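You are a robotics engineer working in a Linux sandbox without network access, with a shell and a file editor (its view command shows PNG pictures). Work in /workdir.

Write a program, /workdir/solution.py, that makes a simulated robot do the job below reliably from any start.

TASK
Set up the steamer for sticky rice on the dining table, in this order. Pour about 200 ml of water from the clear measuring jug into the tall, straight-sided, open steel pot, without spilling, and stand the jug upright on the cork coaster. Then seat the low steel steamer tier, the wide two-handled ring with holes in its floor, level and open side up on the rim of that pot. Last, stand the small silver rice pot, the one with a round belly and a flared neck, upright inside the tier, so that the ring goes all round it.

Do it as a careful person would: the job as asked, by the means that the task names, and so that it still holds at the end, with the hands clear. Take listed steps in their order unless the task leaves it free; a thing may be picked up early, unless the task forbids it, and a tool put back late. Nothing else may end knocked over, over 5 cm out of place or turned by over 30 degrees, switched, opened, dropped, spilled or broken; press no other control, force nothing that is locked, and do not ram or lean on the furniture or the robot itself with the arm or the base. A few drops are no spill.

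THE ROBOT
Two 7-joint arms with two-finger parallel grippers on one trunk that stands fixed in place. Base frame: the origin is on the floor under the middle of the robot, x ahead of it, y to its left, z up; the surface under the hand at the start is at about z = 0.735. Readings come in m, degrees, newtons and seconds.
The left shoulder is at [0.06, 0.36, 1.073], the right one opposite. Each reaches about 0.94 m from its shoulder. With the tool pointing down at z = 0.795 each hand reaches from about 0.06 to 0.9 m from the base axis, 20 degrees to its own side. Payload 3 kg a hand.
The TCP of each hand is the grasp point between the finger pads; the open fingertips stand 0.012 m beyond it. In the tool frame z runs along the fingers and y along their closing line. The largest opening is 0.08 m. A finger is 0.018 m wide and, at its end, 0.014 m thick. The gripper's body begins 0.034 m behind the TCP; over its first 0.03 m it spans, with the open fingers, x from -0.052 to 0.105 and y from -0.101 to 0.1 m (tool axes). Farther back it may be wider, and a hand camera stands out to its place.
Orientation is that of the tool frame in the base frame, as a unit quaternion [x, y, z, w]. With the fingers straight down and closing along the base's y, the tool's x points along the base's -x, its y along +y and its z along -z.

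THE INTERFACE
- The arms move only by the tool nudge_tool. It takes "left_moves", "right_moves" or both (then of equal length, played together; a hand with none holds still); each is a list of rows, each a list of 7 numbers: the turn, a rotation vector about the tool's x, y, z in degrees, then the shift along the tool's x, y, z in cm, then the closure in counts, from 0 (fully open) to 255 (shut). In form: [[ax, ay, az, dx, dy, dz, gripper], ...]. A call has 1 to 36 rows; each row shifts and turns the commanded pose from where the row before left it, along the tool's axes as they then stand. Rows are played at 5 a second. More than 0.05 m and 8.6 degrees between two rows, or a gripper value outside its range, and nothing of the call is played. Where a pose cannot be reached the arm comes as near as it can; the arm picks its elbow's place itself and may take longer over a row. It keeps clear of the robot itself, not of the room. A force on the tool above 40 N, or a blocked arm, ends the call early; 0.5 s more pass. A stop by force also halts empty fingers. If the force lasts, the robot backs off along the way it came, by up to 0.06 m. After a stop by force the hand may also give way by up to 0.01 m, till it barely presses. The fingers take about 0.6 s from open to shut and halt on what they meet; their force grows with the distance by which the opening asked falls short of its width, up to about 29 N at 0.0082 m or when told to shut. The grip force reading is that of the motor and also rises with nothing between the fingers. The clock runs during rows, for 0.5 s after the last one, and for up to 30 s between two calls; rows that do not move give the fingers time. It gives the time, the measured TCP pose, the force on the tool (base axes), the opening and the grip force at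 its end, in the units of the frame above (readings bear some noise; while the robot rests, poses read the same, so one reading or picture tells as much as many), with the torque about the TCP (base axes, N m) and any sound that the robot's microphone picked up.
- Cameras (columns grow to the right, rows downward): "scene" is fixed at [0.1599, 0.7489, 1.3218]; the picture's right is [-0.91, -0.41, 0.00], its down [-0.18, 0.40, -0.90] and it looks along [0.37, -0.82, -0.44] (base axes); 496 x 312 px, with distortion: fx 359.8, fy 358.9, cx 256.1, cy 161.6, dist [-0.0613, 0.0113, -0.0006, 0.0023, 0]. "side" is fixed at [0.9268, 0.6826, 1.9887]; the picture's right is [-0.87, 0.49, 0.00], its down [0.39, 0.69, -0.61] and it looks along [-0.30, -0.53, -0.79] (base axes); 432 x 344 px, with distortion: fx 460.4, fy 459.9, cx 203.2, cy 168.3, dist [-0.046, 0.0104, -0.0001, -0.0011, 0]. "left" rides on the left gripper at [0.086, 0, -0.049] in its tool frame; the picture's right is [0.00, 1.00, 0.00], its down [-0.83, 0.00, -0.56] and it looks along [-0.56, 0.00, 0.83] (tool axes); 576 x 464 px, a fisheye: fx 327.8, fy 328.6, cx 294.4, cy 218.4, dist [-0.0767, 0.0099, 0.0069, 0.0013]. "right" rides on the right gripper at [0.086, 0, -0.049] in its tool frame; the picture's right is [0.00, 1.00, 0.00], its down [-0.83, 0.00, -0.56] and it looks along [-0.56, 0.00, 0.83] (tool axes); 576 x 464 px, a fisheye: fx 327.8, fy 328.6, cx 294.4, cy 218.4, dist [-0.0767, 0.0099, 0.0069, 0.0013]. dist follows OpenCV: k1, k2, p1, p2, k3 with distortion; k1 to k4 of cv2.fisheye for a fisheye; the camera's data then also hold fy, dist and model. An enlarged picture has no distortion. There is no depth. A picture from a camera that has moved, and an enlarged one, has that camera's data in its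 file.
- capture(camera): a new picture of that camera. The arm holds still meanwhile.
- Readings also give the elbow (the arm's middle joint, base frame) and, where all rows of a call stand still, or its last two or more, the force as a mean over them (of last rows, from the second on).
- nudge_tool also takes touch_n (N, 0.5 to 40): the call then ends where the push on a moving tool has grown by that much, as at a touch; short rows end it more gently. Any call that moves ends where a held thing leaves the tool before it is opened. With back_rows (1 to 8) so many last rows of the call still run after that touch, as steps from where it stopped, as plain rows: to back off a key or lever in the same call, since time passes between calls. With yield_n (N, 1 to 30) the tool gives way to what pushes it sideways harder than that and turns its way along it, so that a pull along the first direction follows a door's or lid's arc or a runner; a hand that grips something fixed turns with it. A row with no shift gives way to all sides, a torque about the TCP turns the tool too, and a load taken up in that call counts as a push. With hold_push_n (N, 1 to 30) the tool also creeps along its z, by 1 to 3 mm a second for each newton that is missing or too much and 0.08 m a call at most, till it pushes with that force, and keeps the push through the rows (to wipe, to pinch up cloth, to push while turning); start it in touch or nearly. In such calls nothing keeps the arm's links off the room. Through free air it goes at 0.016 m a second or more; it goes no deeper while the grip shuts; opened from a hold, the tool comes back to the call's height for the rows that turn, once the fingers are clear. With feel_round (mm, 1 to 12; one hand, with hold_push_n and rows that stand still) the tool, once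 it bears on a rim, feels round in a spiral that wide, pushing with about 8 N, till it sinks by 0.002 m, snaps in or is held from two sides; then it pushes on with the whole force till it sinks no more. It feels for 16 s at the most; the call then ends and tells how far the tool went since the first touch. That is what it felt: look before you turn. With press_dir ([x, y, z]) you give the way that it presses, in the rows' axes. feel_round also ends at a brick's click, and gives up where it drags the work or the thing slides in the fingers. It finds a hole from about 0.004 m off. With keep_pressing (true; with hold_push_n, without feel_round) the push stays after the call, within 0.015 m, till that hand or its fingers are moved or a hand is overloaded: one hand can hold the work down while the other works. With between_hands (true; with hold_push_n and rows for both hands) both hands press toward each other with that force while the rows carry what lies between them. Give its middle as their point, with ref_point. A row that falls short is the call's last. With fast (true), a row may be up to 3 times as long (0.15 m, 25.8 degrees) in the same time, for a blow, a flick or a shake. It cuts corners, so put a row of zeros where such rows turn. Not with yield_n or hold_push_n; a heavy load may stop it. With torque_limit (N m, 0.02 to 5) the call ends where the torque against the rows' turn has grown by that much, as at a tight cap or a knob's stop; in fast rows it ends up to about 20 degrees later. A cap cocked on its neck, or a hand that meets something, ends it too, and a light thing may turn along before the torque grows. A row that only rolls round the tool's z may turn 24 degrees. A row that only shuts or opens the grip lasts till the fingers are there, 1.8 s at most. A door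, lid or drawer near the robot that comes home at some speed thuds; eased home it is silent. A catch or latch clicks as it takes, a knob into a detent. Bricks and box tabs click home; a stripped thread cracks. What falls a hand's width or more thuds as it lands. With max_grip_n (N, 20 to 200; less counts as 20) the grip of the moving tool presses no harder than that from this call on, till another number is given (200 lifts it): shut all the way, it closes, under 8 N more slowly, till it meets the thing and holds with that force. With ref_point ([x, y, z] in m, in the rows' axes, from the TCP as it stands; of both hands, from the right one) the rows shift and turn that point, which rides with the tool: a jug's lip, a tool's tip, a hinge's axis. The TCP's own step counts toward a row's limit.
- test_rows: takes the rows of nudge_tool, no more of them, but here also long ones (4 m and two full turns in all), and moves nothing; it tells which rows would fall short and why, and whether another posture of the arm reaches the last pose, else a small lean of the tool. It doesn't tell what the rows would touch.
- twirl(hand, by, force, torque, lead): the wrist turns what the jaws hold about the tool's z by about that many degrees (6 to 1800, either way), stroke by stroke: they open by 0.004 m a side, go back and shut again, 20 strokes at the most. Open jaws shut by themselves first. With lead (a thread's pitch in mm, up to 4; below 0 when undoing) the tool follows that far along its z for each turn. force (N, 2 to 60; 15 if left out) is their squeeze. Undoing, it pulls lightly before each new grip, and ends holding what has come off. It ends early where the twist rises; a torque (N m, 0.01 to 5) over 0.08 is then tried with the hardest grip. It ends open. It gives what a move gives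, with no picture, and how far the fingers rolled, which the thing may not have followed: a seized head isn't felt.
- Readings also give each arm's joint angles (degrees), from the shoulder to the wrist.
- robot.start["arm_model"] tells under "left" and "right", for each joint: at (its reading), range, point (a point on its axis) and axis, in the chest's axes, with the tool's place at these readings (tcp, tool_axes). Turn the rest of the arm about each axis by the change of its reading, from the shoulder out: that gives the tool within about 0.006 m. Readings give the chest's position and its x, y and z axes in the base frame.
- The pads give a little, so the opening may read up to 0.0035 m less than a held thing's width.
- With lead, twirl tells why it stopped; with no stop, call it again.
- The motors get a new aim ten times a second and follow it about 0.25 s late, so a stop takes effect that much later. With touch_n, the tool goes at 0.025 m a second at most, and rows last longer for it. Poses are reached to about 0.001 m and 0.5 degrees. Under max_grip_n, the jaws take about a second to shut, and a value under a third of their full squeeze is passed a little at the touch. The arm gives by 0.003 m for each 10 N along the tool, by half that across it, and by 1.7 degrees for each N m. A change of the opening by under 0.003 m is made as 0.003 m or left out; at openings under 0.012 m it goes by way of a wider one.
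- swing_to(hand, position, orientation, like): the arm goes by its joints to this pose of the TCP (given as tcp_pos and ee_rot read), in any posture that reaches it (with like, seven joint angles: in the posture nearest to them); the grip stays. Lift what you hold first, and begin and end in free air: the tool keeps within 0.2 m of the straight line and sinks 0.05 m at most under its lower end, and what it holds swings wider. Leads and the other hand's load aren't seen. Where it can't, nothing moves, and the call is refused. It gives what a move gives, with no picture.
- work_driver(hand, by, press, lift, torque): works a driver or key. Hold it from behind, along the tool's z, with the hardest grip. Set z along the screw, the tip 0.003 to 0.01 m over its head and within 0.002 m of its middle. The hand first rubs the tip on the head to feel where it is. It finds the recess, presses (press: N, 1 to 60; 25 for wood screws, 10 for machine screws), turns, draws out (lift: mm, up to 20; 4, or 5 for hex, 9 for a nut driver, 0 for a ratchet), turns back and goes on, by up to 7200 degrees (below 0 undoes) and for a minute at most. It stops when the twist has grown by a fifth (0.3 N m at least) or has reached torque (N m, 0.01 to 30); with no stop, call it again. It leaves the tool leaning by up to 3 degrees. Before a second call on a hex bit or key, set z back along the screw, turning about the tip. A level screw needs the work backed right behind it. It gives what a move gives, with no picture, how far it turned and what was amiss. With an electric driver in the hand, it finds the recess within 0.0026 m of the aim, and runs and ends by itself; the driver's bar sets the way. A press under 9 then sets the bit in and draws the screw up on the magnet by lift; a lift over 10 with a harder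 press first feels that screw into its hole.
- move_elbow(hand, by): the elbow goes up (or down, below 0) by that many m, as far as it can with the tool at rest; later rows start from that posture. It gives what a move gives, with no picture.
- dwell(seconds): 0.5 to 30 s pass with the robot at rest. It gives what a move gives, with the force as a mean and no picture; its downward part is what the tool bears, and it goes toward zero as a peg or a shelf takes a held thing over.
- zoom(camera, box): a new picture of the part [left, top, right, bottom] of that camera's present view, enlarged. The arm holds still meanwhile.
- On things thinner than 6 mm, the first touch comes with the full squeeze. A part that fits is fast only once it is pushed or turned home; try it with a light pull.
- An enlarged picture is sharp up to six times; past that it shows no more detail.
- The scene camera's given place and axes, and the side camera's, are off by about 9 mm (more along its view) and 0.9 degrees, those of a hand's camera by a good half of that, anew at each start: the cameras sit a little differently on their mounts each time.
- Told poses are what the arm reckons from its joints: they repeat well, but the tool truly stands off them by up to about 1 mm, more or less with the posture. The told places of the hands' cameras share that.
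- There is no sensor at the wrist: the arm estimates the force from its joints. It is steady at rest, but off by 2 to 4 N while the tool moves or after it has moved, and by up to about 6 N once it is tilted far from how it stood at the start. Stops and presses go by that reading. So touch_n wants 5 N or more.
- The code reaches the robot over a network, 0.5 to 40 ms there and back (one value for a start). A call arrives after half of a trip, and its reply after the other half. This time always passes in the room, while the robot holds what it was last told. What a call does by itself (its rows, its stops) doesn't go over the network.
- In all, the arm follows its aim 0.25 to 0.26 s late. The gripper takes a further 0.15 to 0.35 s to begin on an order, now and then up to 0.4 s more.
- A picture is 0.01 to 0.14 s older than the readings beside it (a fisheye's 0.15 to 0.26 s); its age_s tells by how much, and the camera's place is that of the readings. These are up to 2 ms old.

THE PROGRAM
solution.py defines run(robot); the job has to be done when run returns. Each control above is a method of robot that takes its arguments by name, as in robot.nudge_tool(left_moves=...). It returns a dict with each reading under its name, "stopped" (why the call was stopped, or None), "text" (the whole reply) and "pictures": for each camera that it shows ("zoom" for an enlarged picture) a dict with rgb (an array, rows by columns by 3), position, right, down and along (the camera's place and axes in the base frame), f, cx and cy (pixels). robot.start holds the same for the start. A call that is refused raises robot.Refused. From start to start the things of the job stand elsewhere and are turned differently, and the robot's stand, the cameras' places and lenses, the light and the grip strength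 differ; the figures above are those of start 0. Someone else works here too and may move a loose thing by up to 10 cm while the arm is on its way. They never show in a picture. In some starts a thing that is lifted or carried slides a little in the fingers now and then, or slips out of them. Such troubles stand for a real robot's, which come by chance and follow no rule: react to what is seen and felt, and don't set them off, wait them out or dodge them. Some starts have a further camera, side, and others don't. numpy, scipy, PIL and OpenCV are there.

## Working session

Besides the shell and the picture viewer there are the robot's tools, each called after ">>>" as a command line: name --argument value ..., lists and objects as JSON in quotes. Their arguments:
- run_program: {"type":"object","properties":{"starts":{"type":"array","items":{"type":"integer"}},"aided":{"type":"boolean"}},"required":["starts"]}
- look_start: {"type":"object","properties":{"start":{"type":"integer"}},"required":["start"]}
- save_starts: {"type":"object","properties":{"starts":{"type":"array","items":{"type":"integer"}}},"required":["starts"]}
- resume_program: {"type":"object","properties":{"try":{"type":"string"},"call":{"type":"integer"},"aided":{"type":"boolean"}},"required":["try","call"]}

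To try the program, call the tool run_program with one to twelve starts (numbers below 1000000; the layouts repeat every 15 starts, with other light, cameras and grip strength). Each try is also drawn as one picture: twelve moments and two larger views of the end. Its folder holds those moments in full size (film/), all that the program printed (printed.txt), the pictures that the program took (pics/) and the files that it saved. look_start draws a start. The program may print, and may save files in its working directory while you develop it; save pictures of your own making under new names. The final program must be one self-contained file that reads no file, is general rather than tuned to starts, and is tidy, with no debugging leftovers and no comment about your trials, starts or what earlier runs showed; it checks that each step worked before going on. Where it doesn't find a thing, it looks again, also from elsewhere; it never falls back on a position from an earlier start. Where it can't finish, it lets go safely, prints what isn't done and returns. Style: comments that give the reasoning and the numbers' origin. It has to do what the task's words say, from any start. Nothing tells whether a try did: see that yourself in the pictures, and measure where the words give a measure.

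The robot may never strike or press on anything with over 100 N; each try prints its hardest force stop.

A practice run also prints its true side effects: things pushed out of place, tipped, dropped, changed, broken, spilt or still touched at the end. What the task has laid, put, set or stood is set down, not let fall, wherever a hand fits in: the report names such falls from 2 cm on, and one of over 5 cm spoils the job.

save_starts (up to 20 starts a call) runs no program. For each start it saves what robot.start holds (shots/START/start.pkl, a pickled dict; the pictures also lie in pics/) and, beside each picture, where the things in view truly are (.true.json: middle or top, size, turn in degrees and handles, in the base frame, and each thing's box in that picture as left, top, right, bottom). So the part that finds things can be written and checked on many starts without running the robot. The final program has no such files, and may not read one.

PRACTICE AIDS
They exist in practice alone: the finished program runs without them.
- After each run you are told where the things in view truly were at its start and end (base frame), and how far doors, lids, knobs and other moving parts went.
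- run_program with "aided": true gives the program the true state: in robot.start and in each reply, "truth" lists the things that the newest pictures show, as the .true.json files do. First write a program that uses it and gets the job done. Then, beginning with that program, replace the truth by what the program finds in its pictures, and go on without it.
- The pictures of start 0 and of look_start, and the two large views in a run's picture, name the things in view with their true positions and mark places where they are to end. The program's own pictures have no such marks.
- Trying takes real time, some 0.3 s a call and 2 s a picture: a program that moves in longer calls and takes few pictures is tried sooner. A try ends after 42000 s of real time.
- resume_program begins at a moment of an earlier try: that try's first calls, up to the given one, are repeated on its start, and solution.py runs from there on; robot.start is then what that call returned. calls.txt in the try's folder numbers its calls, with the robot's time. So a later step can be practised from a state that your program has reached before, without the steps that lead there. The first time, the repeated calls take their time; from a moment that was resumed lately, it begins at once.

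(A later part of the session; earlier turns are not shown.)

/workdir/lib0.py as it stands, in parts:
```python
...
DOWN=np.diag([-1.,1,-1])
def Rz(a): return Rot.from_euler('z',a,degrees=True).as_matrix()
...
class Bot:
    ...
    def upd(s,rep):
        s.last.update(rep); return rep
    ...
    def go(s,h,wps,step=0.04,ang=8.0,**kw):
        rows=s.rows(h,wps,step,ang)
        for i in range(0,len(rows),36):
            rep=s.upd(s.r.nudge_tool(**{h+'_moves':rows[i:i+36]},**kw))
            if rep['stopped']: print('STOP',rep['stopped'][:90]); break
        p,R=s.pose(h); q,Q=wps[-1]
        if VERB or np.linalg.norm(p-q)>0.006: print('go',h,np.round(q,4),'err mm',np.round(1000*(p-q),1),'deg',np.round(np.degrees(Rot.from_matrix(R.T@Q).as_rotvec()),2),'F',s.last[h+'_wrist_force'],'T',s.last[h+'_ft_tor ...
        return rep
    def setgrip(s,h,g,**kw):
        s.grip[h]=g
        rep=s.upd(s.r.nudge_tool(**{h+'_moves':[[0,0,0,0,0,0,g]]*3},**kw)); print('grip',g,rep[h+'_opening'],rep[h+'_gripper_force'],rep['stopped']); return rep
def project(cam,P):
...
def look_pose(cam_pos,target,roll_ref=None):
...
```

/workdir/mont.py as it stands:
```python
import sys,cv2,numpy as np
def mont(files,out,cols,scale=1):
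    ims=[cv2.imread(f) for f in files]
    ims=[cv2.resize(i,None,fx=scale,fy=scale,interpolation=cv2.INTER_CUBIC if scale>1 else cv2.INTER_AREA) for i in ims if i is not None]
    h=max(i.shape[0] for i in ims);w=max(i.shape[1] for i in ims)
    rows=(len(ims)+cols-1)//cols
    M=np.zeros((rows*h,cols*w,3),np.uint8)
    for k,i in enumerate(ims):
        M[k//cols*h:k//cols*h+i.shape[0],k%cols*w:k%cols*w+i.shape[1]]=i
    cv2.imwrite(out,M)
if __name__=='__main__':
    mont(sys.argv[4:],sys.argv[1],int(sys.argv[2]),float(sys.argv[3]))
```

>>> run_program --starts '[0,4,8,9,11]' --aided true

```text
start 0: the program ran to its end; ended at 74 s after 48 calls; force stops 0; side effects: none; picture: runs/005_start0/film.png
truly, at the start (base frame, m): measuring jug middle [0.5, 0.04, 0.79], turned 90.0 degrees; steamer pot middle [0.74, 0.13, 0.83], turned 90.0 degrees; cork coaster middle [0.46, 0.14, 0.738], turned 90.0 degrees; steamer tier middle [0.522, -0.221, 0.774], turned -22.0 degrees; sticky rice pot middle [0.521, 0.311, 0.806], turned -76.0 degrees
truly, at the end (base frame, m): measuring jug middle [0.495, 0.037, 0.79], turned 91.0 degrees; steamer pot middle [0.74, 0.13, 0.83], turned 90.0 degrees; cork coaster middle [0.46, 0.14, 0.738], turned 90.0 degrees; steamer tier middle [0.522, -0.221, 0.774], turned -22.0 degrees; sticky rice pot middle [0.521, 0.311, 0.806], turned -76.0 degrees
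handle grip 255 0.0099 28.8 None
(54 0 32 0 F0.5) (54 1 32 1 F-6.2) (55 0 32 0 F-5.4) (54 0 32 1 F-4.0) (54 -0 32 1 F-3.8) (54 -0 32 1 F-3.8) (41 1 47 18 F-4.1) (42 -0 47 18 F-6.9) (41 1 47 18 F3.4) 
grip 120 0.042 0.1 None
(54 0 230 0 F-2.7) 
wall grip 255 0.0051 28.9 None
(17 55 44 1 F2.0) (17 54 44 3 F-4.3) (16 54 44 2 F-6.1) (16 53 44 2 F-4.6) (16 53 45 2 F-4.1) (17 54 44 2 F-6.2) (17 53 45 3 F-3.7) (16 54 45 2 F-4.1) (17 53 44 2 F-3.3) 
grip 120 0.042 0.2 None
(16 52 239 0 F-1.5)

start 4: the program ran to its end; ended at 74 s after 48 calls; force stops 0; side effects: none; picture: runs/005_start4/film.png
truly, at the start (base frame, m): measuring jug middle [0.5, -0.01, 0.79], turned 90.0 degrees; steamer pot middle [0.74, 0.08, 0.83], turned 90.0 degrees; cork coaster middle [0.46, 0.09, 0.738], turned 90.0 degrees; steamer tier middle [0.572, -0.235, 0.774], turned 176.0 degrees; sticky rice pot middle [0.54, 0.21, 0.806], turned 90.0 degrees
truly, at the end (base frame, m): measuring jug middle [0.494, -0.012, 0.79], turned 92.0 degrees; steamer pot middle [0.74, 0.08, 0.83], turned 90.0 degrees; cork coaster middle [0.46, 0.09, 0.738], turned 90.0 degrees; steamer tier middle [0.572, -0.235, 0.774], turned 176.0 degrees; sticky rice pot middle [0.54, 0.21, 0.806], turned 90.0 degrees
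handle grip 255 0.01 31.4 None
(54 -0 31 0 F-0.9) (54 -0 31 1 F-4.9) (53 -1 31 0 F-4.7) (53 -0 32 0 F-5.1) (53 0 32 1 F-5.0) (54 -0 31 1 F-4.4) (54 0 32 0 F-2.9) (54 -0 32 1 F-5.6) (54 -0 31 1 F-3.0) 
grip 120 0.042 0.0 None
(54 1 232 0 F-0.7) 
wall grip 255 0.0048 31.8 None
(17 54 44 1 F2.0) (17 53 45 3 F-4.4) (17 53 44 2 F-3.5) (17 53 44 2 F-4.4) (17 53 45 2 F-4.4) (16 53 45 2 F-4.6) (17 53 45 3 F-3.0) (17 53 45 2 F-3.7) (17 53 45 2 F-3.8) STOP stopped in row 10 (left hand): the force on the tool changed by as much as was asked; the 

grip 120 0.0426 0.1 None
(17 51 241 0 F0.7)

start 8: the program ran to its end; ended at 74 s after 48 calls; force stops 0; side effects: none; picture: runs/005_start8/film.png
truly, at the start (base frame, m): measuring jug middle [0.5, 0.04, 0.79], turned 90.0 degrees; steamer pot middle [0.74, 0.13, 0.83], turned 90.0 degrees; cork coaster middle [0.483, 0.173, 0.738], turned 180.0 degrees; steamer tier middle [0.56, -0.22, 0.774], turned 90.0 degrees; sticky rice pot middle [0.521, 0.319, 0.806], turned -71.0 degrees
truly, at the end (base frame, m): measuring jug middle [0.496, 0.038, 0.79], turned 91.0 degrees; steamer pot middle [0.74, 0.13, 0.83], turned 90.0 degrees; cork coaster middle [0.483, 0.173, 0.738], turned 180.0 degrees; steamer tier middle [0.56, -0.22, 0.774], turned 90.0 degrees; sticky rice pot middle [0.521, 0.319, 0.806], turned -71.0 degrees
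handle grip 255 0.0099 42.3 None
(54 1 33 0 F0.5) (54 1 33 0 F-5.7) (54 1 33 0 F-4.8) (53 -0 33 0 F-5.3) (53 1 33 0 F-4.8) (53 -0 34 1 F-5.1) (53 0 34 1 F-4.2) (53 -0 33 0 F-4.2) (53 0 34 1 F-4.2) 
grip 120 0.0419 0.1 None
(53 -0 232 0 F0.0) 
wall grip 255 0.005 42.1 None
(16 53 44 1 F3.1) (17 52 44 3 F-4.5) (17 53 44 3 F-4.5) (16 53 44 2 F-3.6) (16 52 44 2 F-4.1) (16 53 44 2 F-4.4) (16 52 45 3 F-3.3) (16 52 44 2 F-4.2) (17 53 44 2 F-2.8) STOP stopped in row 11 (left hand): the force on the tool changed by as much as was asked; the 

grip 120 0.0419 0.1 None
(16 51 242 0 F-1.0)

start 9: the program ran to its end; ended at 72 s after 48 calls; force stops 0; side effects: none; picture: runs/005_start9/film.png
truly, at the start (base frame, m): measuring jug middle [0.55, 0.04, 0.79], turned 90.0 degrees; steamer pot middle [0.79, 0.13, 0.83], turned 90.0 degrees; cork coaster middle [0.51, 0.14, 0.738], turned 90.0 degrees; steamer tier middle [0.605, -0.203, 0.774], turned -164.0 degrees; sticky rice pot middle [0.53, 0.275, 0.806], turned 93.0 degrees
truly, at the end (base frame, m): measuring jug middle [0.543, 0.047, 0.79], turned 93.0 degrees; steamer pot middle [0.79, 0.13, 0.83], turned 90.0 degrees; cork coaster middle [0.51, 0.14, 0.738], turned 90.0 degrees; steamer tier middle [0.605, -0.203, 0.774], turned -164.0 degrees; sticky rice pot middle [0.53, 0.275, 0.806], turned 93.0 degrees
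handle grip 255 0.0101 28.8 None
(54 -1 31 0 F3.4) (52 1 34 4 F-2.4) (52 1 34 4 F-3.8) (51 0 35 4 F-1.8) (52 1 34 4 F-3.6) (52 0 35 4 F-2.8) (45 0 44 14 F-1.5) (43 -0 46 16 F-1.5) (44 0 45 16 F-1.4) STOP stopped in row 7 (left hand): the force on the tool changed by as much as was asked; the c
go left [0.55  0.094 0.822] err mm [-0.1 -0.3 15.8] deg [-0.   -0.49 -0.08] F [-0.8, 0.0, -1.4] T [0.21, -0.12, 0.04] J [40.6, 23.7, -11.6, 125.7, 9.7, 31.2, 111.6] t 30.9

grip 120 0.042 0.1 None
(45 0 232 0 F1.4) 
wall grip 255 0.0046 29.2 None
(18 54 43 1 F4.3) (17 53 44 3 F-1.7) (17 52 44 2 F-2.3) (17 52 44 2 F-3.1) (17 53 44 2 F-2.8) (17 53 44 2 F-1.8) (17 53 44 2 F-1.1) (18 53 45 3 F-1.7) (18 53 45 2 F-2.5) 
grip 120 0.0424 0.0 None
(20 51 239 0 F1.0)

start 11: the program ran to its end; ended at 73 s after 48 calls; force stops 0; side effects: none; picture: runs/005_start11/film.png
truly, at the start (base frame, m): measuring jug middle [0.55, 0.04, 0.79], turned 90.0 degrees; steamer pot middle [0.79, 0.13, 0.83], turned 90.0 degrees; cork coaster middle [0.51, 0.14, 0.738], turned 90.0 degrees; steamer tier middle [0.527, -0.206, 0.774], turned 162.0 degrees; sticky rice pot middle [0.684, 0.385, 0.806], turned 167.0 degrees
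truly, at the end (base frame, m): measuring jug middle [0.548, 0.058, 0.79], turned 91.0 degrees; steamer pot middle [0.79, 0.13, 0.83], turned 90.0 degrees; cork coaster middle [0.51, 0.14, 0.738], turned 90.0 degrees; steamer tier middle [0.527, -0.206, 0.774], turned 162.0 degrees; sticky rice pot middle [0.684, 0.385, 0.806], turned 167.0 degrees
handle grip 255 0.0099 28.7 None
(53 -1 32 0 F-1.7) (50 -1 36 5 F-5.6) (50 -0 37 5 F-5.1) (50 -0 37 6 F-6.9) (50 0 38 6 F-5.2) (50 -0 37 5 F-6.8) (40 -0 48 20 F-4.4) (40 -1 48 20 F-4.1) (41 -1 47 18 F0.8) STOP stopped in row 3 (left hand): the force on the tool changed by as much as was asked; the c
go left [0.55  0.094 0.822] err mm [-0.4 -0.5 29.4] deg [-0.08 -0.57  0.32] F [-0.4, -0.6, -4.4] T [0.16, -0.13, 0.17] J [38.0, 21.7, -9.2, 126.1, 7.2, 32.4, 113.7] t 31.8

grip 120 0.042 0.2 None
(34 -1 232 0 F-1.4) 
wall grip 255 0.0052 28.7 None
(16 55 43 1 F3.6) (16 54 43 3 F-6.0) (16 54 44 3 F-6.0) (17 54 44 2 F-5.2) (16 54 44 2 F-4.7) (16 54 44 2 F-4.8) (17 54 43 2 F-3.0) (16 54 43 2 F-6.2) (16 54 44 2 F-4.0) 
grip 120 0.042 0.1 None
(17 53 239 0 F-1.2)
```

```bash
cd /workdir; ls runs/005_start0/pics/ | grep png | tr '\n' ' '; python3 mont.py v/a.png 3 1 $(for s in 0 9 11; do ls runs/005_start$s/pics/*left.png | sed -n '12p'; done; for s in 0 9 11; do ls runs/005_start$s/pics/*left.png | sed -n '16p'; done)
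```

```text
000_left.png 000_right.png 000_scene.png 000_side.png 005_left.png 007_left.png 010_left.png 012_left.png 015_left.png 017_left.png 019_left.png 022_left.png 024_left.png 029_left.png 034_left.png 036_left.png 039_left.png 041_left.png 044_left.png 046_left.png 048_left.png 051_left.png 053_left.png 058_left.png 
```

View /workdir/v/a.png

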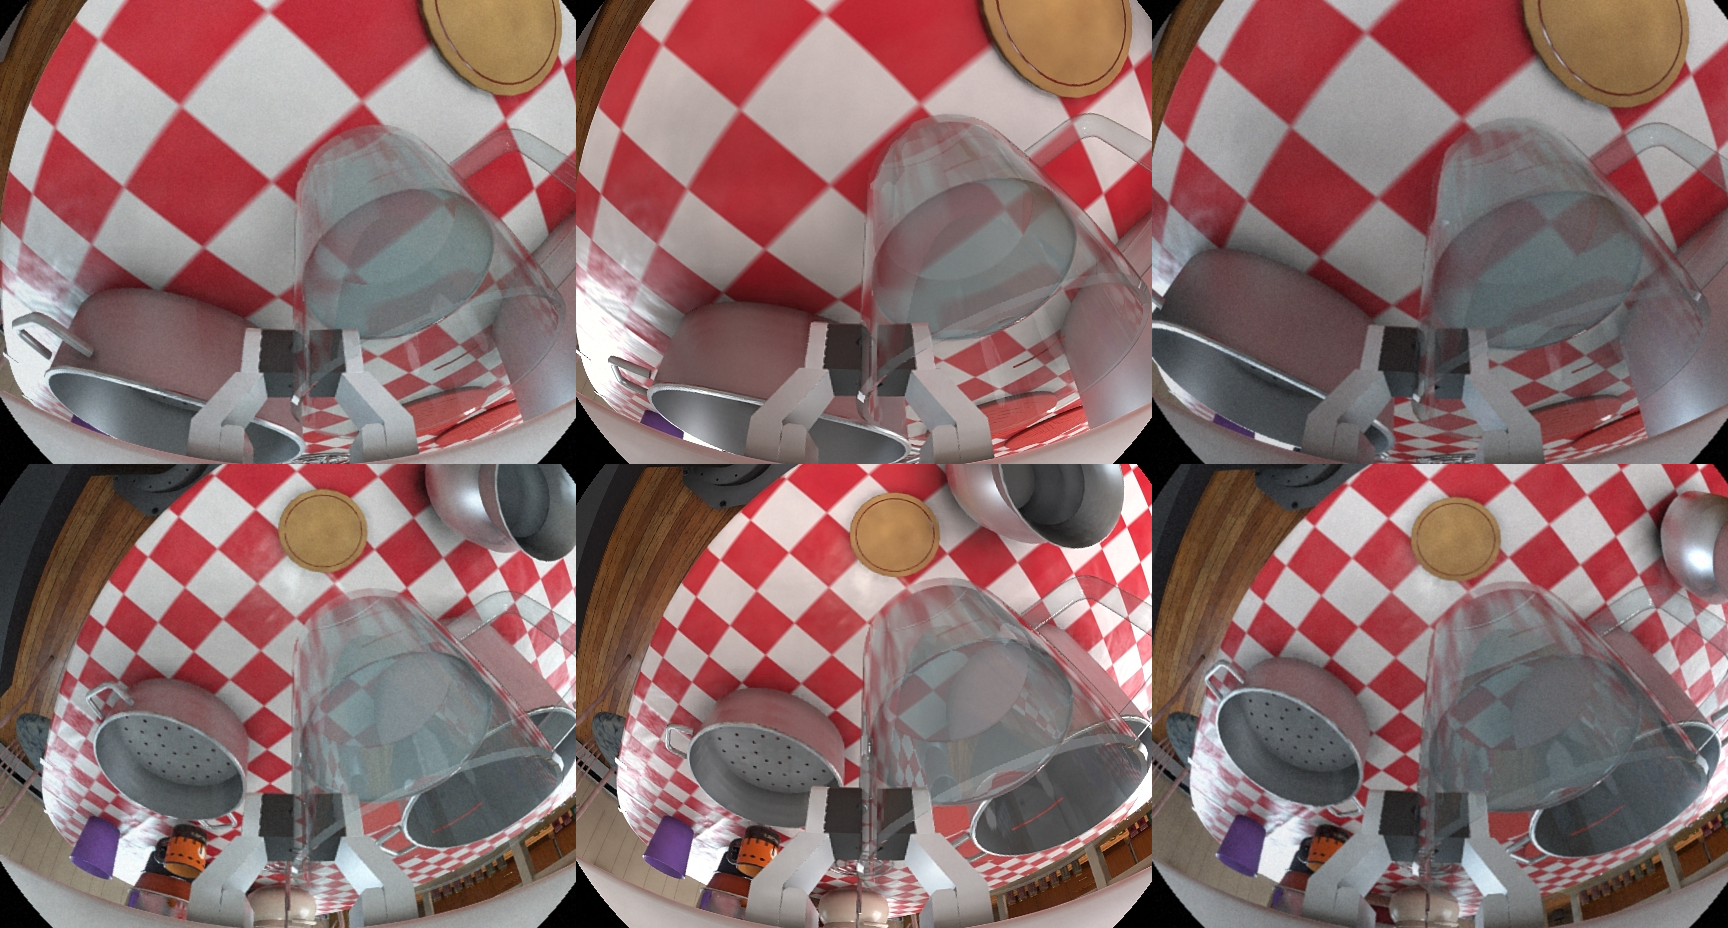

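```bash
cd /workdir; cat > ex5.py <<'E'
def run(robot):
    b=Bot(robot)
    th={t['name']:t for t in robot.start['truth']}
    def zoom(c,P,rad):
        cam=robot.capture(camera=c)['pictures'][c] if c not in cams else cams[c]
        cams[c]=cam
        u,v=project(cam,P)[0]; half=cam['f']*rad/np.linalg.norm(P-cam['position'])
        return robot.zoom(camera=c,box=[int(u-half),int(v-half),int(u+half),int(v+half)])
    cams={}
    j=th['measuring jug']; P=np.array(th['steamer pot']['centre']); P[2]=0.925
    yaw=j['yaw']; hd=Rz(yaw)[:,0]
    ax=np.array(j['centre'])-0.022*hd; ax[2]=0.735
    h='left'; s=-1
    R=Rz(20)@DOWN; G=ax-s*0.0412*R[:,1]+[0,0,0.098]
    b.grip[h]=120
    b.go('right',[look_pose(np.array([0.55,-0.3,1.12]),P+[0,0,0.05])])
    b.go(h,[(G+[0,0,0.2],R),(G+[0,0,0.05],R)])
    b.go(h,[(G,R)],step=0.015)
    b.setgrip(h,255)
    b.go(h,[(G+[0,0,0.03],R)],step=0.005)
    b.go(h,[(G+[0,0,0.22],R)],step=0.015)
    b.upd(robot.dwell(seconds=2)); robot.capture(camera='left')
    R0=Rz(-20)@DOWN
    pt=np.array([0.707,s*0.707,0]); lip_t=np.array([0,s*0.0412,-0.012])+0.042*pt
    p=R0@pt; axis=np.cross([0,0,1],p)
    def pose(t):
        Q=Rot.from_rotvec(np.radians(t)*axis).as_matrix()@R0
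        lip=P-0.03*p+[0,0,max(0.045,0.11*np.cos(np.radians(t))+0.025)]
        return lip-Q@lip_t,Q
    b.go(h,[pose(0)],step=0.015,ang=4)
    b.go(h,[pose(15),pose(30)],step=0.015,ang=3)
    for t in [35,40,45,50,55,60,65,70]:
        b.go(h,[pose(t)],step=0.01,ang=1.7)
        zoom('right',P+[0,0,0.07],0.14)
        r=b.upd(robot.dwell(seconds=2)); 
        tr=[x for x in robot.capture(camera='left')['truth'] if 'jug' in x['name']]
        print(t,r['left_mean force'],r['left_ft_torque'],[ (k,v) for k,v in r.items() if 'sound' in k or 'heard' in k],[x['tilt'] for x in tr],r['left_joint angles'])
    b.go(h,[pose(t) for t in (55,40,20,0)],step=0.015,ang=4)
    b.go(h,[(G+[0,0,0.22],R)],step=0.015,ang=4)
    b.upd(robot.dwell(seconds=2)); robot.capture(camera='left')
    C=np.array(th['cork coaster']['centre']); C[2]=0.741
    R=Rz(-20)@DOWN
    G=C-s*0.0412*R[:,1]+[0,0,0.098]
    b.go(h,[(G+[0,0,0.22],R),(G+[0,0,0.015],R)],step=0.02)
    b.go(h,[(G+[0,0,-0.003],R)],step=0.003,touch_n=8)
    b.setgrip(h,120)
    b.go(h,[(G+[0,0,0.2],R)],step=0.02)
    robot.capture(camera='left')
E
cat lib0.py ex5.py > solution.py
```

```text
(no output)
```

>>> run_program --starts '[9]' --aided true

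```text
start 9: the program ran to its end; ended at 75 s after 52 calls; force stops 0; side effects: spilled 10 ml or g; something was spilt; picture: runs/006_start9/film.png
truly, at the start (base frame, m): measuring jug middle [0.55, 0.04, 0.79], turned 90.0 degrees; steamer pot middle [0.79, 0.13, 0.83], turned 90.0 degrees; cork coaster middle [0.51, 0.14, 0.738], turned 90.0 degrees; steamer tier middle [0.605, -0.203, 0.774], turned -164.0 degrees; sticky rice pot middle [0.53, 0.275, 0.806], turned 93.0 degrees
truly, at the end (base frame, m): measuring jug middle [0.524, 0.158, 0.796], turned 52.0 degrees; steamer pot middle [0.79, 0.13, 0.83], turned 90.0 degrees; cork coaster middle [0.51, 0.14, 0.738], turned 90.0 degrees; steamer tier middle [0.605, -0.203, 0.774], turned -164.0 degrees; sticky rice pot middle [0.532, 0.28, 0.806], turned 94.0 degrees
grip 255 0.0029 28.8 None
go left [0.8693 0.1991 1.048 ] err mm [-45.2 -18.1   0.8] deg [0.06 0.34 5.64] F [0.2, -0.1, -3.1] T [0.21, -0.02, 0.01] J [10.4, 60.9, 10.0, 26.7, -8.8, 92.4, 0.6] t 20.3
35 [-1.92, -1.01, -2.9] [0.26, 0.05, 0.06] [] [36] [16.5, 38.6, -2.7, 71.8, -28.3, 45.4, 10.4]
40 [-0.65, -0.36, -2.86] [0.28, 0.19, 0.02] [] [42] [19.3, 36.7, -6.4, 76.9, -34.3, 39.2, 17.0]
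45 [-0.55, -1.55, -2.65] [0.43, 0.18, 0.18] [] [46] [21.9, 35.6, -9.7, 80.1, -39.6, 35.6, 22.6]
50 [-0.98, 0.68, -3.4] [0.16, 0.15, -0.12] [] [51] [25.8, 34.8, -14.7, 83.6, -47.6, 30.8, 31.3]
55 [-0.1, 2.22, -0.46] [-0.02, 0.5, -0.09] [] [56] [29.7, 34.6, -19.6, 85.8, -55.2, 28.1, 40.1]
60 [-1.32, -2.21, -0.41] [0.27, 0.27, 0.1] [] [61] [34.6, 35.2, -25.3, 87.5, -64.7, 26.5, 51.3]
65 [-0.49, -1.52, -1.27] [0.44, 0.33, 0.17] [] [66] [38.5, 35.8, -29.6, 88.8, -72.7, 26.1, 60.8]
70 [-2.6, 0.23, -0.78] [0.38, 0.26, 0.07] [] [71] [42.8, 37.2, -34.0, 89.7, -82.3, 27.1, 71.8]
go left [0.8693 0.1991 1.048 ] err mm [-1.2  0.5 10.7] deg [9.72 9.49 0.28] F [-0.9, -1.4, 0.2] T [0.24, 0.13, 0.02] J [11.8, 61.2, 5.1, 27.5, -13.2, 80.9, -5.0] t 57.3
STOP stopped in row 6 (left hand): the force on the tool changed by as much as was asked; the c
go left [0.5241 0.1787 0.836 ] err mm [ 0.5 -0.2  8.2] deg [ 0.02  0.11 -0.15] F [-2.1, -0.8, 2.0] T [0.21, -0.22, -0.04] J [12.6, 15.5, 8.2, 137.7, -4.9, 26.9, 4.7] t 71.2
grip 120 0.0418 0.1 None
```

```bash
cd /workdir; d=$(ls -d runs/* | tail -1); python3 mont.py v/a.png 5 0.65 $(ls $d/pics/*zoom.png) $(ls $d/pics/*left.png | sed -n '2p;4p;6p;8p;10p;11p;12p')
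```

```text
(no output)
```

View /workdir/v/a.png

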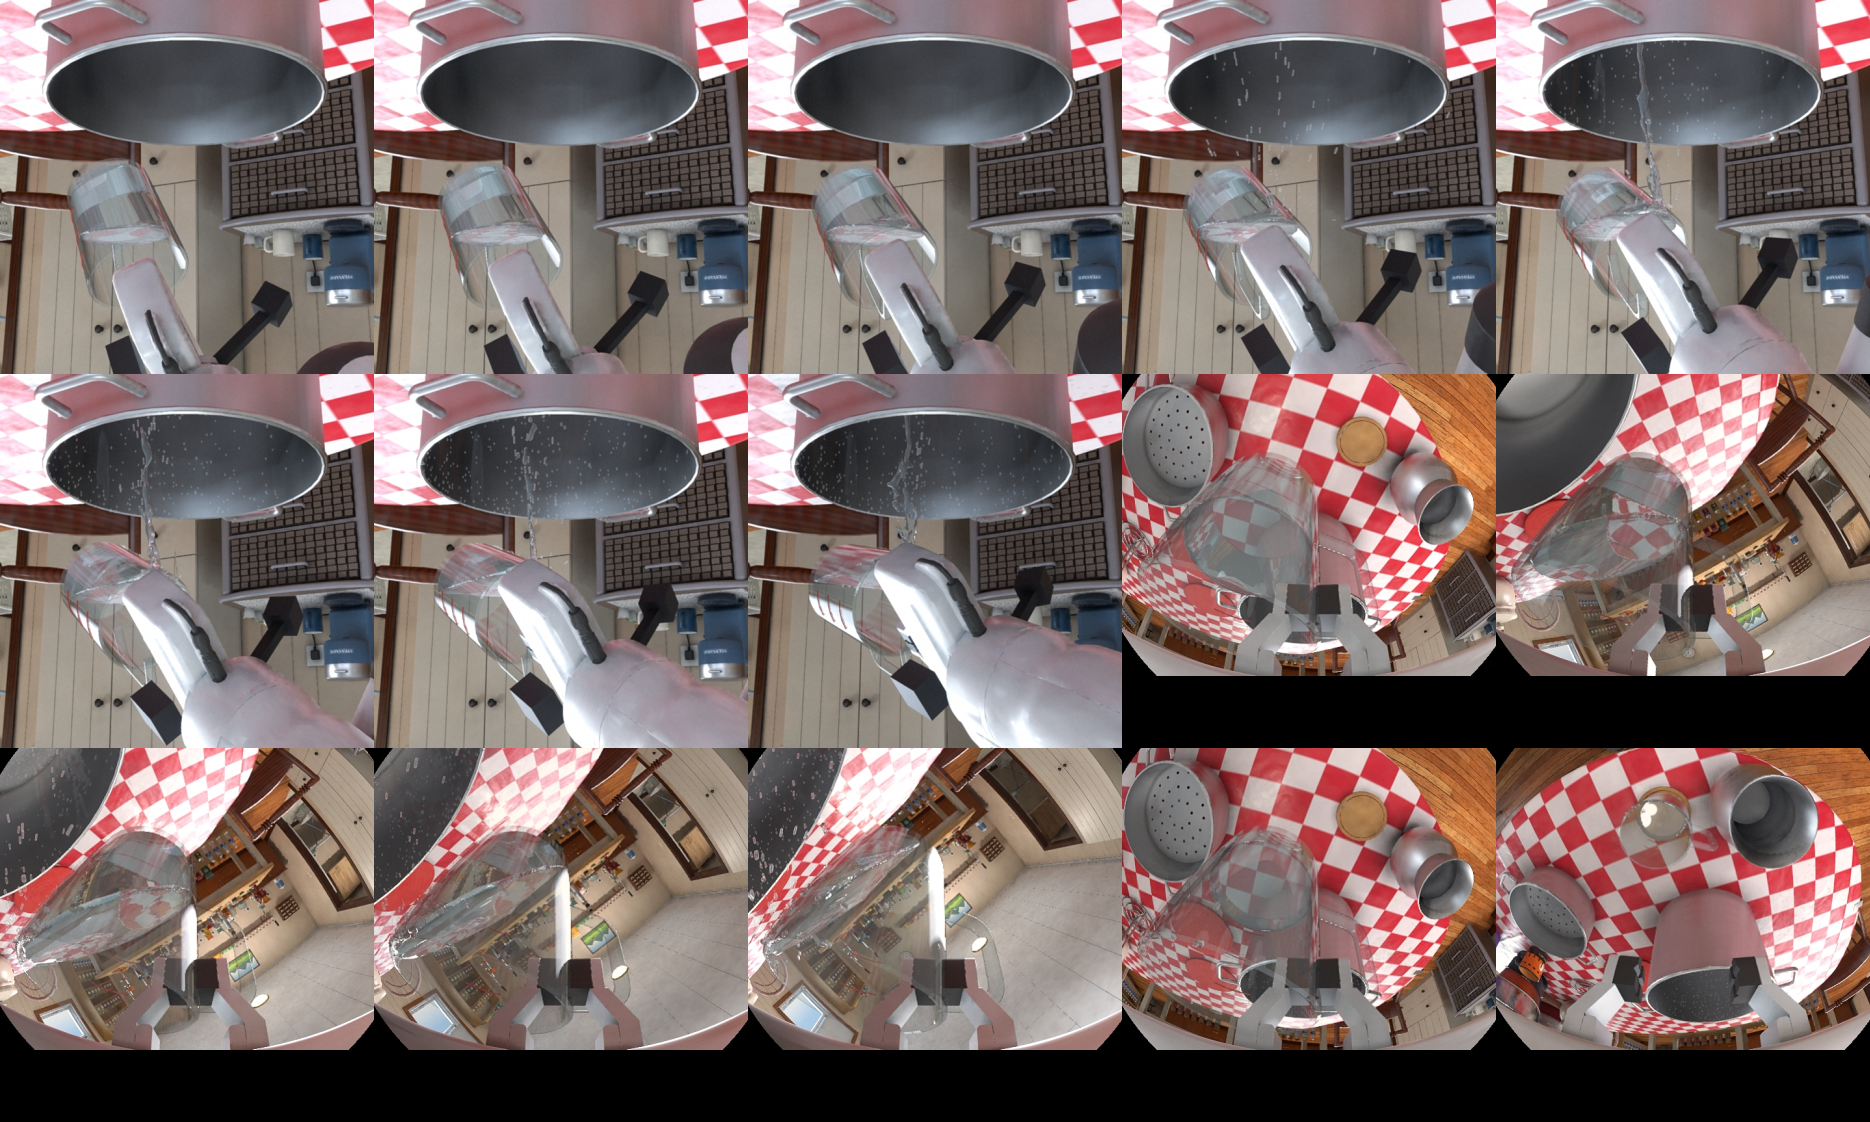

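```bash
cd /workdir; d=$(ls -d runs/* | tail -1); python3 - <<E
import cv2,glob,numpy as np
f=sorted(glob.glob('$d/pics/*zoom.png'))
ims=[cv2.resize(cv2.imread(x)[::-1,::-1][150:560,60:530],None,fx=1.3,fy=1.3,interpolation=cv2.INTER_CUBIC) for x in (f[3],f[4],f[7])]
g=sorted(glob.glob('$d/film/*.png')); print(g[-1],cv2.imread(g[-1]).shape)
cv2.imwrite('v/a.png',np.hstack(ims))
E
python3 -c "
import cv2;print(cv2.imread('$d/film.png').shape)"
```

```text
runs/006_start9/film/11_75s.png (400, 640, 3)
(1000, 1280, 3)
```

View /workdir/v/a.png

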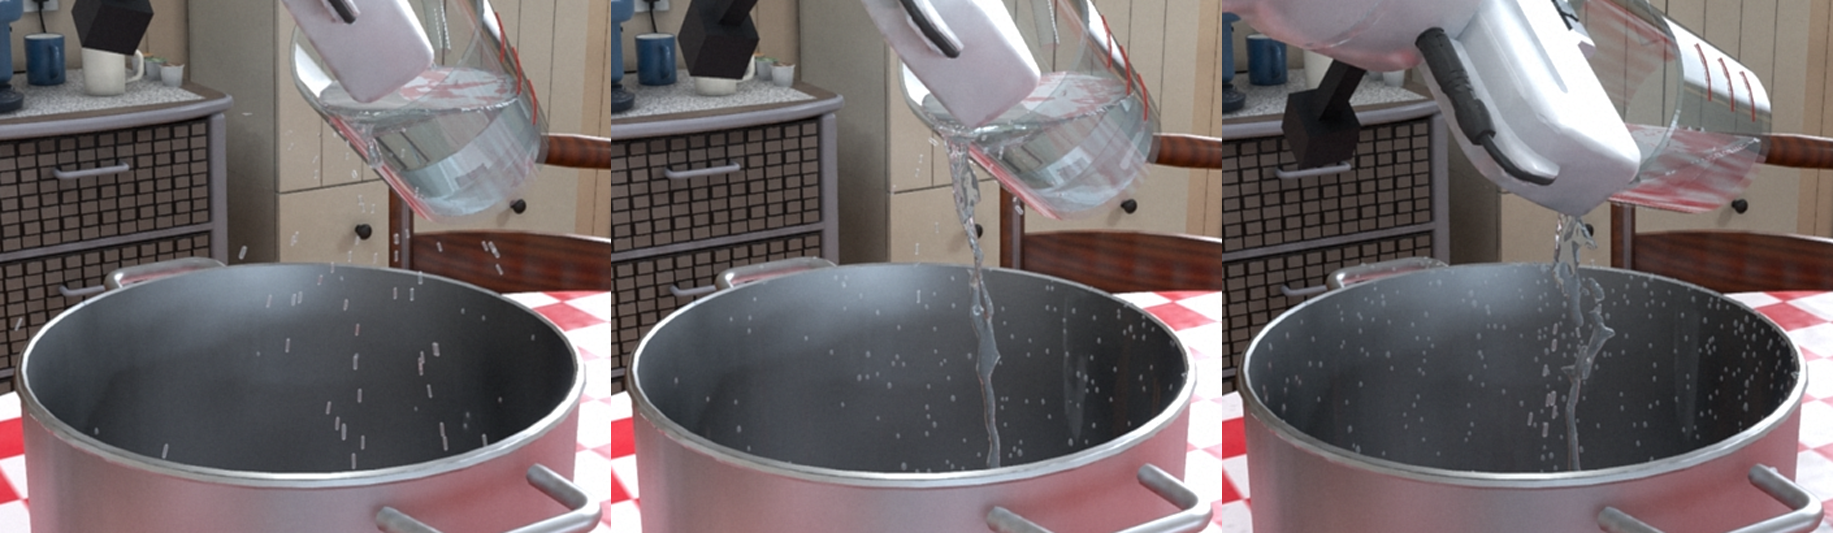

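View /workdir/runs/006_start9/film.png

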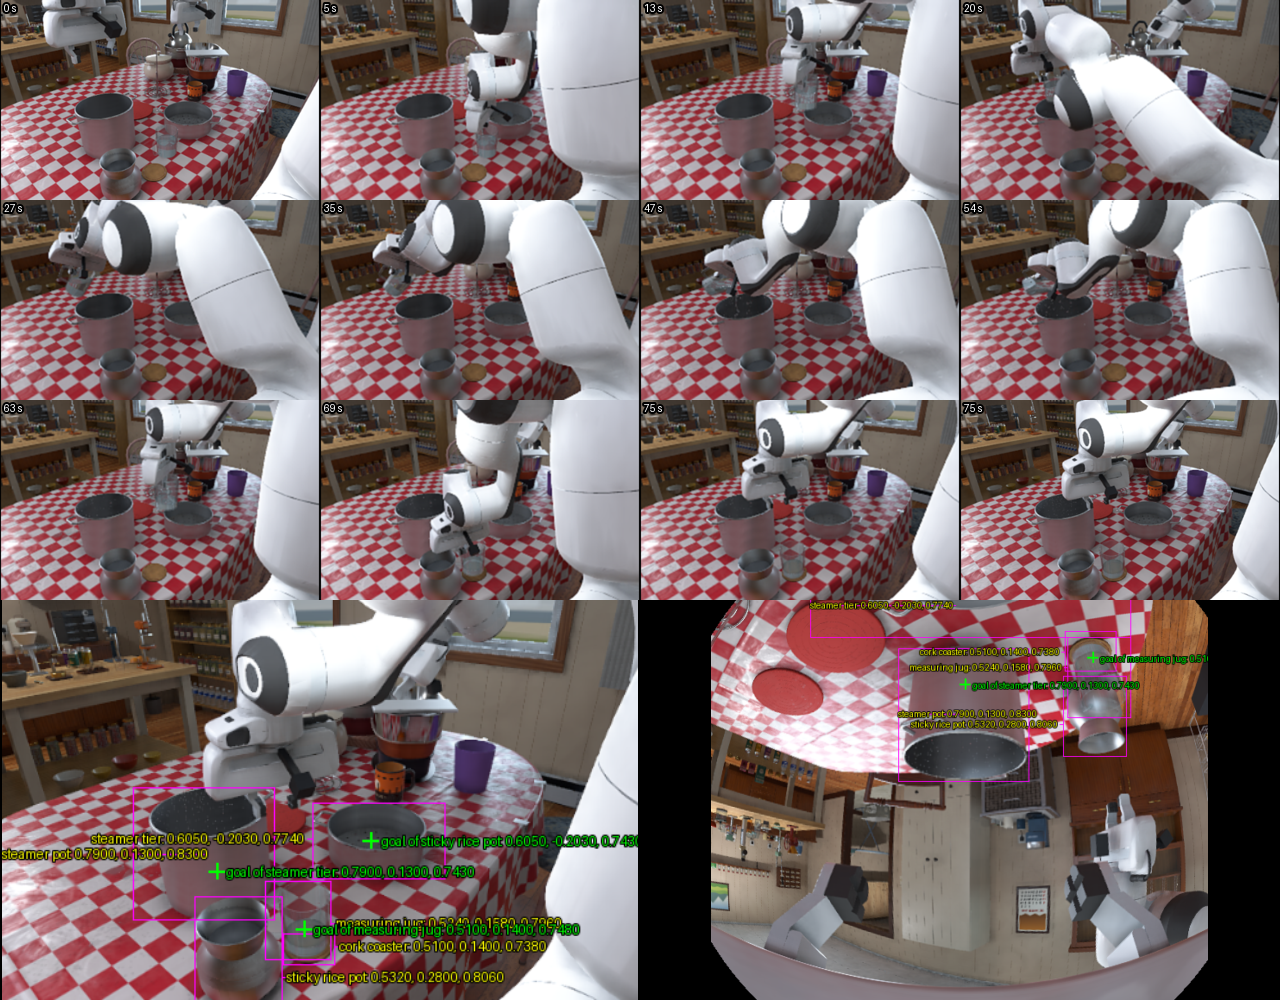

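```bash
cd /workdir; cat > ex6.py <<'E'
UP=np.array([0,0,1.])
def box(x0,x1,y0,y1,z0,z1,s=0.012):
    g=np.stack(np.meshgrid(*[np.linspace(a,b,int(np.ceil((b-a)/s))+1) for a,b in((x0,x1),(y0,y1),(z0,z1))],indexing='ij'),-1)
    m=np.ones(g.shape[:3],bool); m[1:-1,1:-1,1:-1]=False
    return g[m]
def tube(r,z0,z1,s=0.012):
    a=np.linspace(0,2*np.pi,int(2*np.pi*r/s),endpoint=False)
    return np.array([[r*np.cos(t),r*np.sin(t),z] for t in a for z in np.linspace(z0,z1,int((z1-z0)/s)+2)])
HAND=np.vstack([box(-.032,.032,-.101,.101,-.11,-.034),box(.03,.105,-.02,.02,-.11,-.03),box(-.055,-.03,-.02,.02,-.075,-.034),tube(.055,-.26,-.11)])
JUG=np.vstack([tube(.043,-.11,0),box(.043,.087,-.005,.005,-.088,-.009)])
def run(robot):
    b=Bot(robot)
    th={t['name']:t for t in robot.start['truth']}
    cams={}
    def zoom(c,P,rad):
        cam=robot.capture(camera=c)['pictures'][c] if c not in cams else cams[c]
        cams[c]=cam
        u,v=project(cam,P)[0]; half=cam['f']*rad/np.linalg.norm(P-cam['position'])
        return robot.zoom(camera=c,box=[int(u-half),int(v-half),int(u+half),int(v+half)])
    j=th['measuring jug']; P=np.array(th['steamer pot']['centre']); P[2]=0.925
    yaw=j['yaw']; hd=Rz(yaw)[:,0]
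    ax=np.array(j['centre'])-0.022*hd; ax[2]=0.735
    h='left'; s=-1
    R=Rz(-50)@DOWN; G=ax-s*0.0412*R[:,1]+[0,0,0.098]
    b.grip[h]=120
    b.go('right',[look_pose(np.array([0.45,-0.25,1.15]),P+[0,0,0.0])])
    b.go(h,[(G+[0,0,0.2],R),(G+[0,0,0.05],R)])
    b.go(h,[(G,R)],step=0.015)
    b.setgrip(h,255)
    jug_t=(JUG@Rz(yaw).T+ax+[0,0,.11]-G)@R
    b.go(h,[(G+[0,0,0.03],R)],step=0.005)
    b.go(h,[(G+[0,0,0.22],R)],step=0.015)
    b.upd(robot.dwell(seconds=2)); robot.capture(camera='left')
    R0=Rz(HEAD)@DOWN
    pt=np.array([-np.sin(np.radians(BETA)),s*np.cos(np.radians(BETA)),0]); lip_t=np.array([0,s*0.0412,-0.012])+0.042*pt
    p=R0@pt; axis=np.cross([0,0,1],p)
    pts=np.vstack([HAND,jug_t])-lip_t
    def pose(t,up=0):
        Q=Rot.from_rotvec(np.radians(t)*axis).as_matrix()@R0
        W=pts@Q.T+AHEAD*p
        near=np.abs(np.hypot(W[:,0],W[:,1])-0.113)<0.016
        z=max(0.012-W[near,2].min(),-0.01)+up
        if not up: print(t,round(z,3),end='; ')
        return P+AHEAD*p+[0,0,z]-Q@lip_t,Q
    a=pose(25,0.05)
    b.go(h,[(a[0]*0.5+0.5*(G+[0,0,0.22]),R0),a],step=0.015,ang=3)
    b.go(h,[pose(30,0.01),pose(35)],step=0.01,ang=2)
    b.go(h,[pose(t) for t in np.arange(38,70,RATE)]+[pose(70)],step=0.03,ang=8)
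    zoom('right',P+[0,0,0.02],0.16)
    b.upd(robot.dwell(seconds=1.0))
    zoom('right',P+[0,0,0.02],0.16)
    print(b.last['left_joint angles'])
    b.go(h,[pose(t) for t in (64,56,48,42)],step=0.03,ang=8.5)
    zoom('right',P+[0,0,0.02],0.16)
    b.upd(robot.dwell(seconds=2.0))
    b.go(h,[pose(25,0.05),(a[0]*0.5+0.5*(G+[0,0,0.22]),R0)],step=0.015,ang=4)
    b.go(h,[(G+[0,0,0.22],R)],step=0.015,ang=4)
    b.upd(robot.dwell(seconds=2)); robot.capture(camera='left')
    b.go(h,[(G+[0,0,0.015],R)],step=0.02)
    b.go(h,[(G+[0,0,-0.003],R)],step=0.003,touch_n=8)
    b.setgrip(h,120)
    b.go(h,[(G+[0,0,0.2],R)],step=0.02)
    robot.capture(camera='left')
E
(cat lib0.py; echo "BETA=0;HEAD=-20;AHEAD=0.025;RATE=3"; cat ex6.py) > solution.py
```

```text
(no output)
```

>>> run_program --starts '[0,9]' --aided true

```text
start 0: the program ran to its end; ended at 48 s after 27 calls; force stops 0; side effects: none; picture: runs/007_start0/film.png
truly, at the start (base frame, m): measuring jug middle [0.5, 0.04, 0.79], turned 90.0 degrees; steamer pot middle [0.74, 0.13, 0.83], turned 90.0 degrees; cork coaster middle [0.46, 0.14, 0.738], turned 90.0 degrees; steamer tier middle [0.522, -0.221, 0.774], turned -22.0 degrees; sticky rice pot middle [0.521, 0.311, 0.806], turned -76.0 degrees
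truly, at the end (base frame, m): measuring jug middle [0.502, 0.039, 0.79], turned 94.0 degrees; steamer pot middle [0.74, 0.13, 0.83], turned 90.0 degrees; cork coaster middle [0.46, 0.14, 0.738], turned 90.0 degrees; steamer tier middle [0.522, -0.221, 0.774], turned -22.0 degrees; sticky rice pot middle [0.521, 0.311, 0.806], turned -76.0 degrees
grip 255 0.003 28.9 None
35 0.062; 38 0.062; 41 0.056; 44 0.05; 47 0.052; 50 0.046; 53 0.04; 56 0.034; 59 0.038; 62 0.033; 65 0.027; 68 0.021; 70 0.017; [39.5, 45.2, -10.0, 73.8, -60.2, 87.9, 29.1]
64 0.029; 56 0.034; 48 0.05; 42 0.054; STOP stopped in row 6 (left hand): the force on the tool changed by as much as was asked; the c
go left [0.5316 0.0445 0.83  ] err mm [ 0.1 -0.1  6.1] deg [-0.15 -0.06 -0.05] F [-0.3, -1.1, -0.3] T [0.02, 0.11, -0.17] J [19.9, 25.4, 13.4, 123.3, -10.5, 32.4, -9.1] t 43.4
grip 120 0.042 0.1 None

start 9: the program ran to its end; ended at 47 s after 27 calls; force stops 0; side effects: none; picture: runs/007_start9/film.png
truly, at the start (base frame, m): measuring jug middle [0.55, 0.04, 0.79], turned 90.0 degrees; steamer pot middle [0.79, 0.13, 0.83], turned 90.0 degrees; cork coaster middle [0.51, 0.14, 0.738], turned 90.0 degrees; steamer tier middle [0.605, -0.203, 0.774], turned -164.0 degrees; sticky rice pot middle [0.53, 0.275, 0.806], turned 93.0 degrees
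truly, at the end (base frame, m): measuring jug middle [0.552, 0.038, 0.79], turned 94.0 degrees; steamer pot middle [0.79, 0.13, 0.83], turned 90.0 degrees; cork coaster middle [0.51, 0.14, 0.738], turned 90.0 degrees; steamer tier middle [0.605, -0.203, 0.774], turned -164.0 degrees; sticky rice pot middle [0.53, 0.275, 0.806], turned 93.0 degrees
grip 255 0.0029 29.0 None
35 0.062; 38 0.062; 41 0.056; 44 0.05; 47 0.052; 50 0.046; 53 0.04; 56 0.034; 59 0.038; 62 0.033; 65 0.027; 68 0.021; 70 0.017; [39.7, 56.8, -16.9, 55.8, -54.3, 87.0, 21.1]
64 0.029; 56 0.034; 48 0.05; 42 0.054; STOP stopped in row 6 (left hand): the force on the tool changed by as much as was asked; the c
grip 120 0.042 0.1 None
```

```bash
cd /workdir; d=$(ls -d runs/* | tail -2); python3 mont.py v/a.png 5 0.65 $(for x in $d; do ls $x/pics/*zoom.png; ls $x/pics/*left.png | sed -n '2p;3p'; done)
```

```text
(no output)
```

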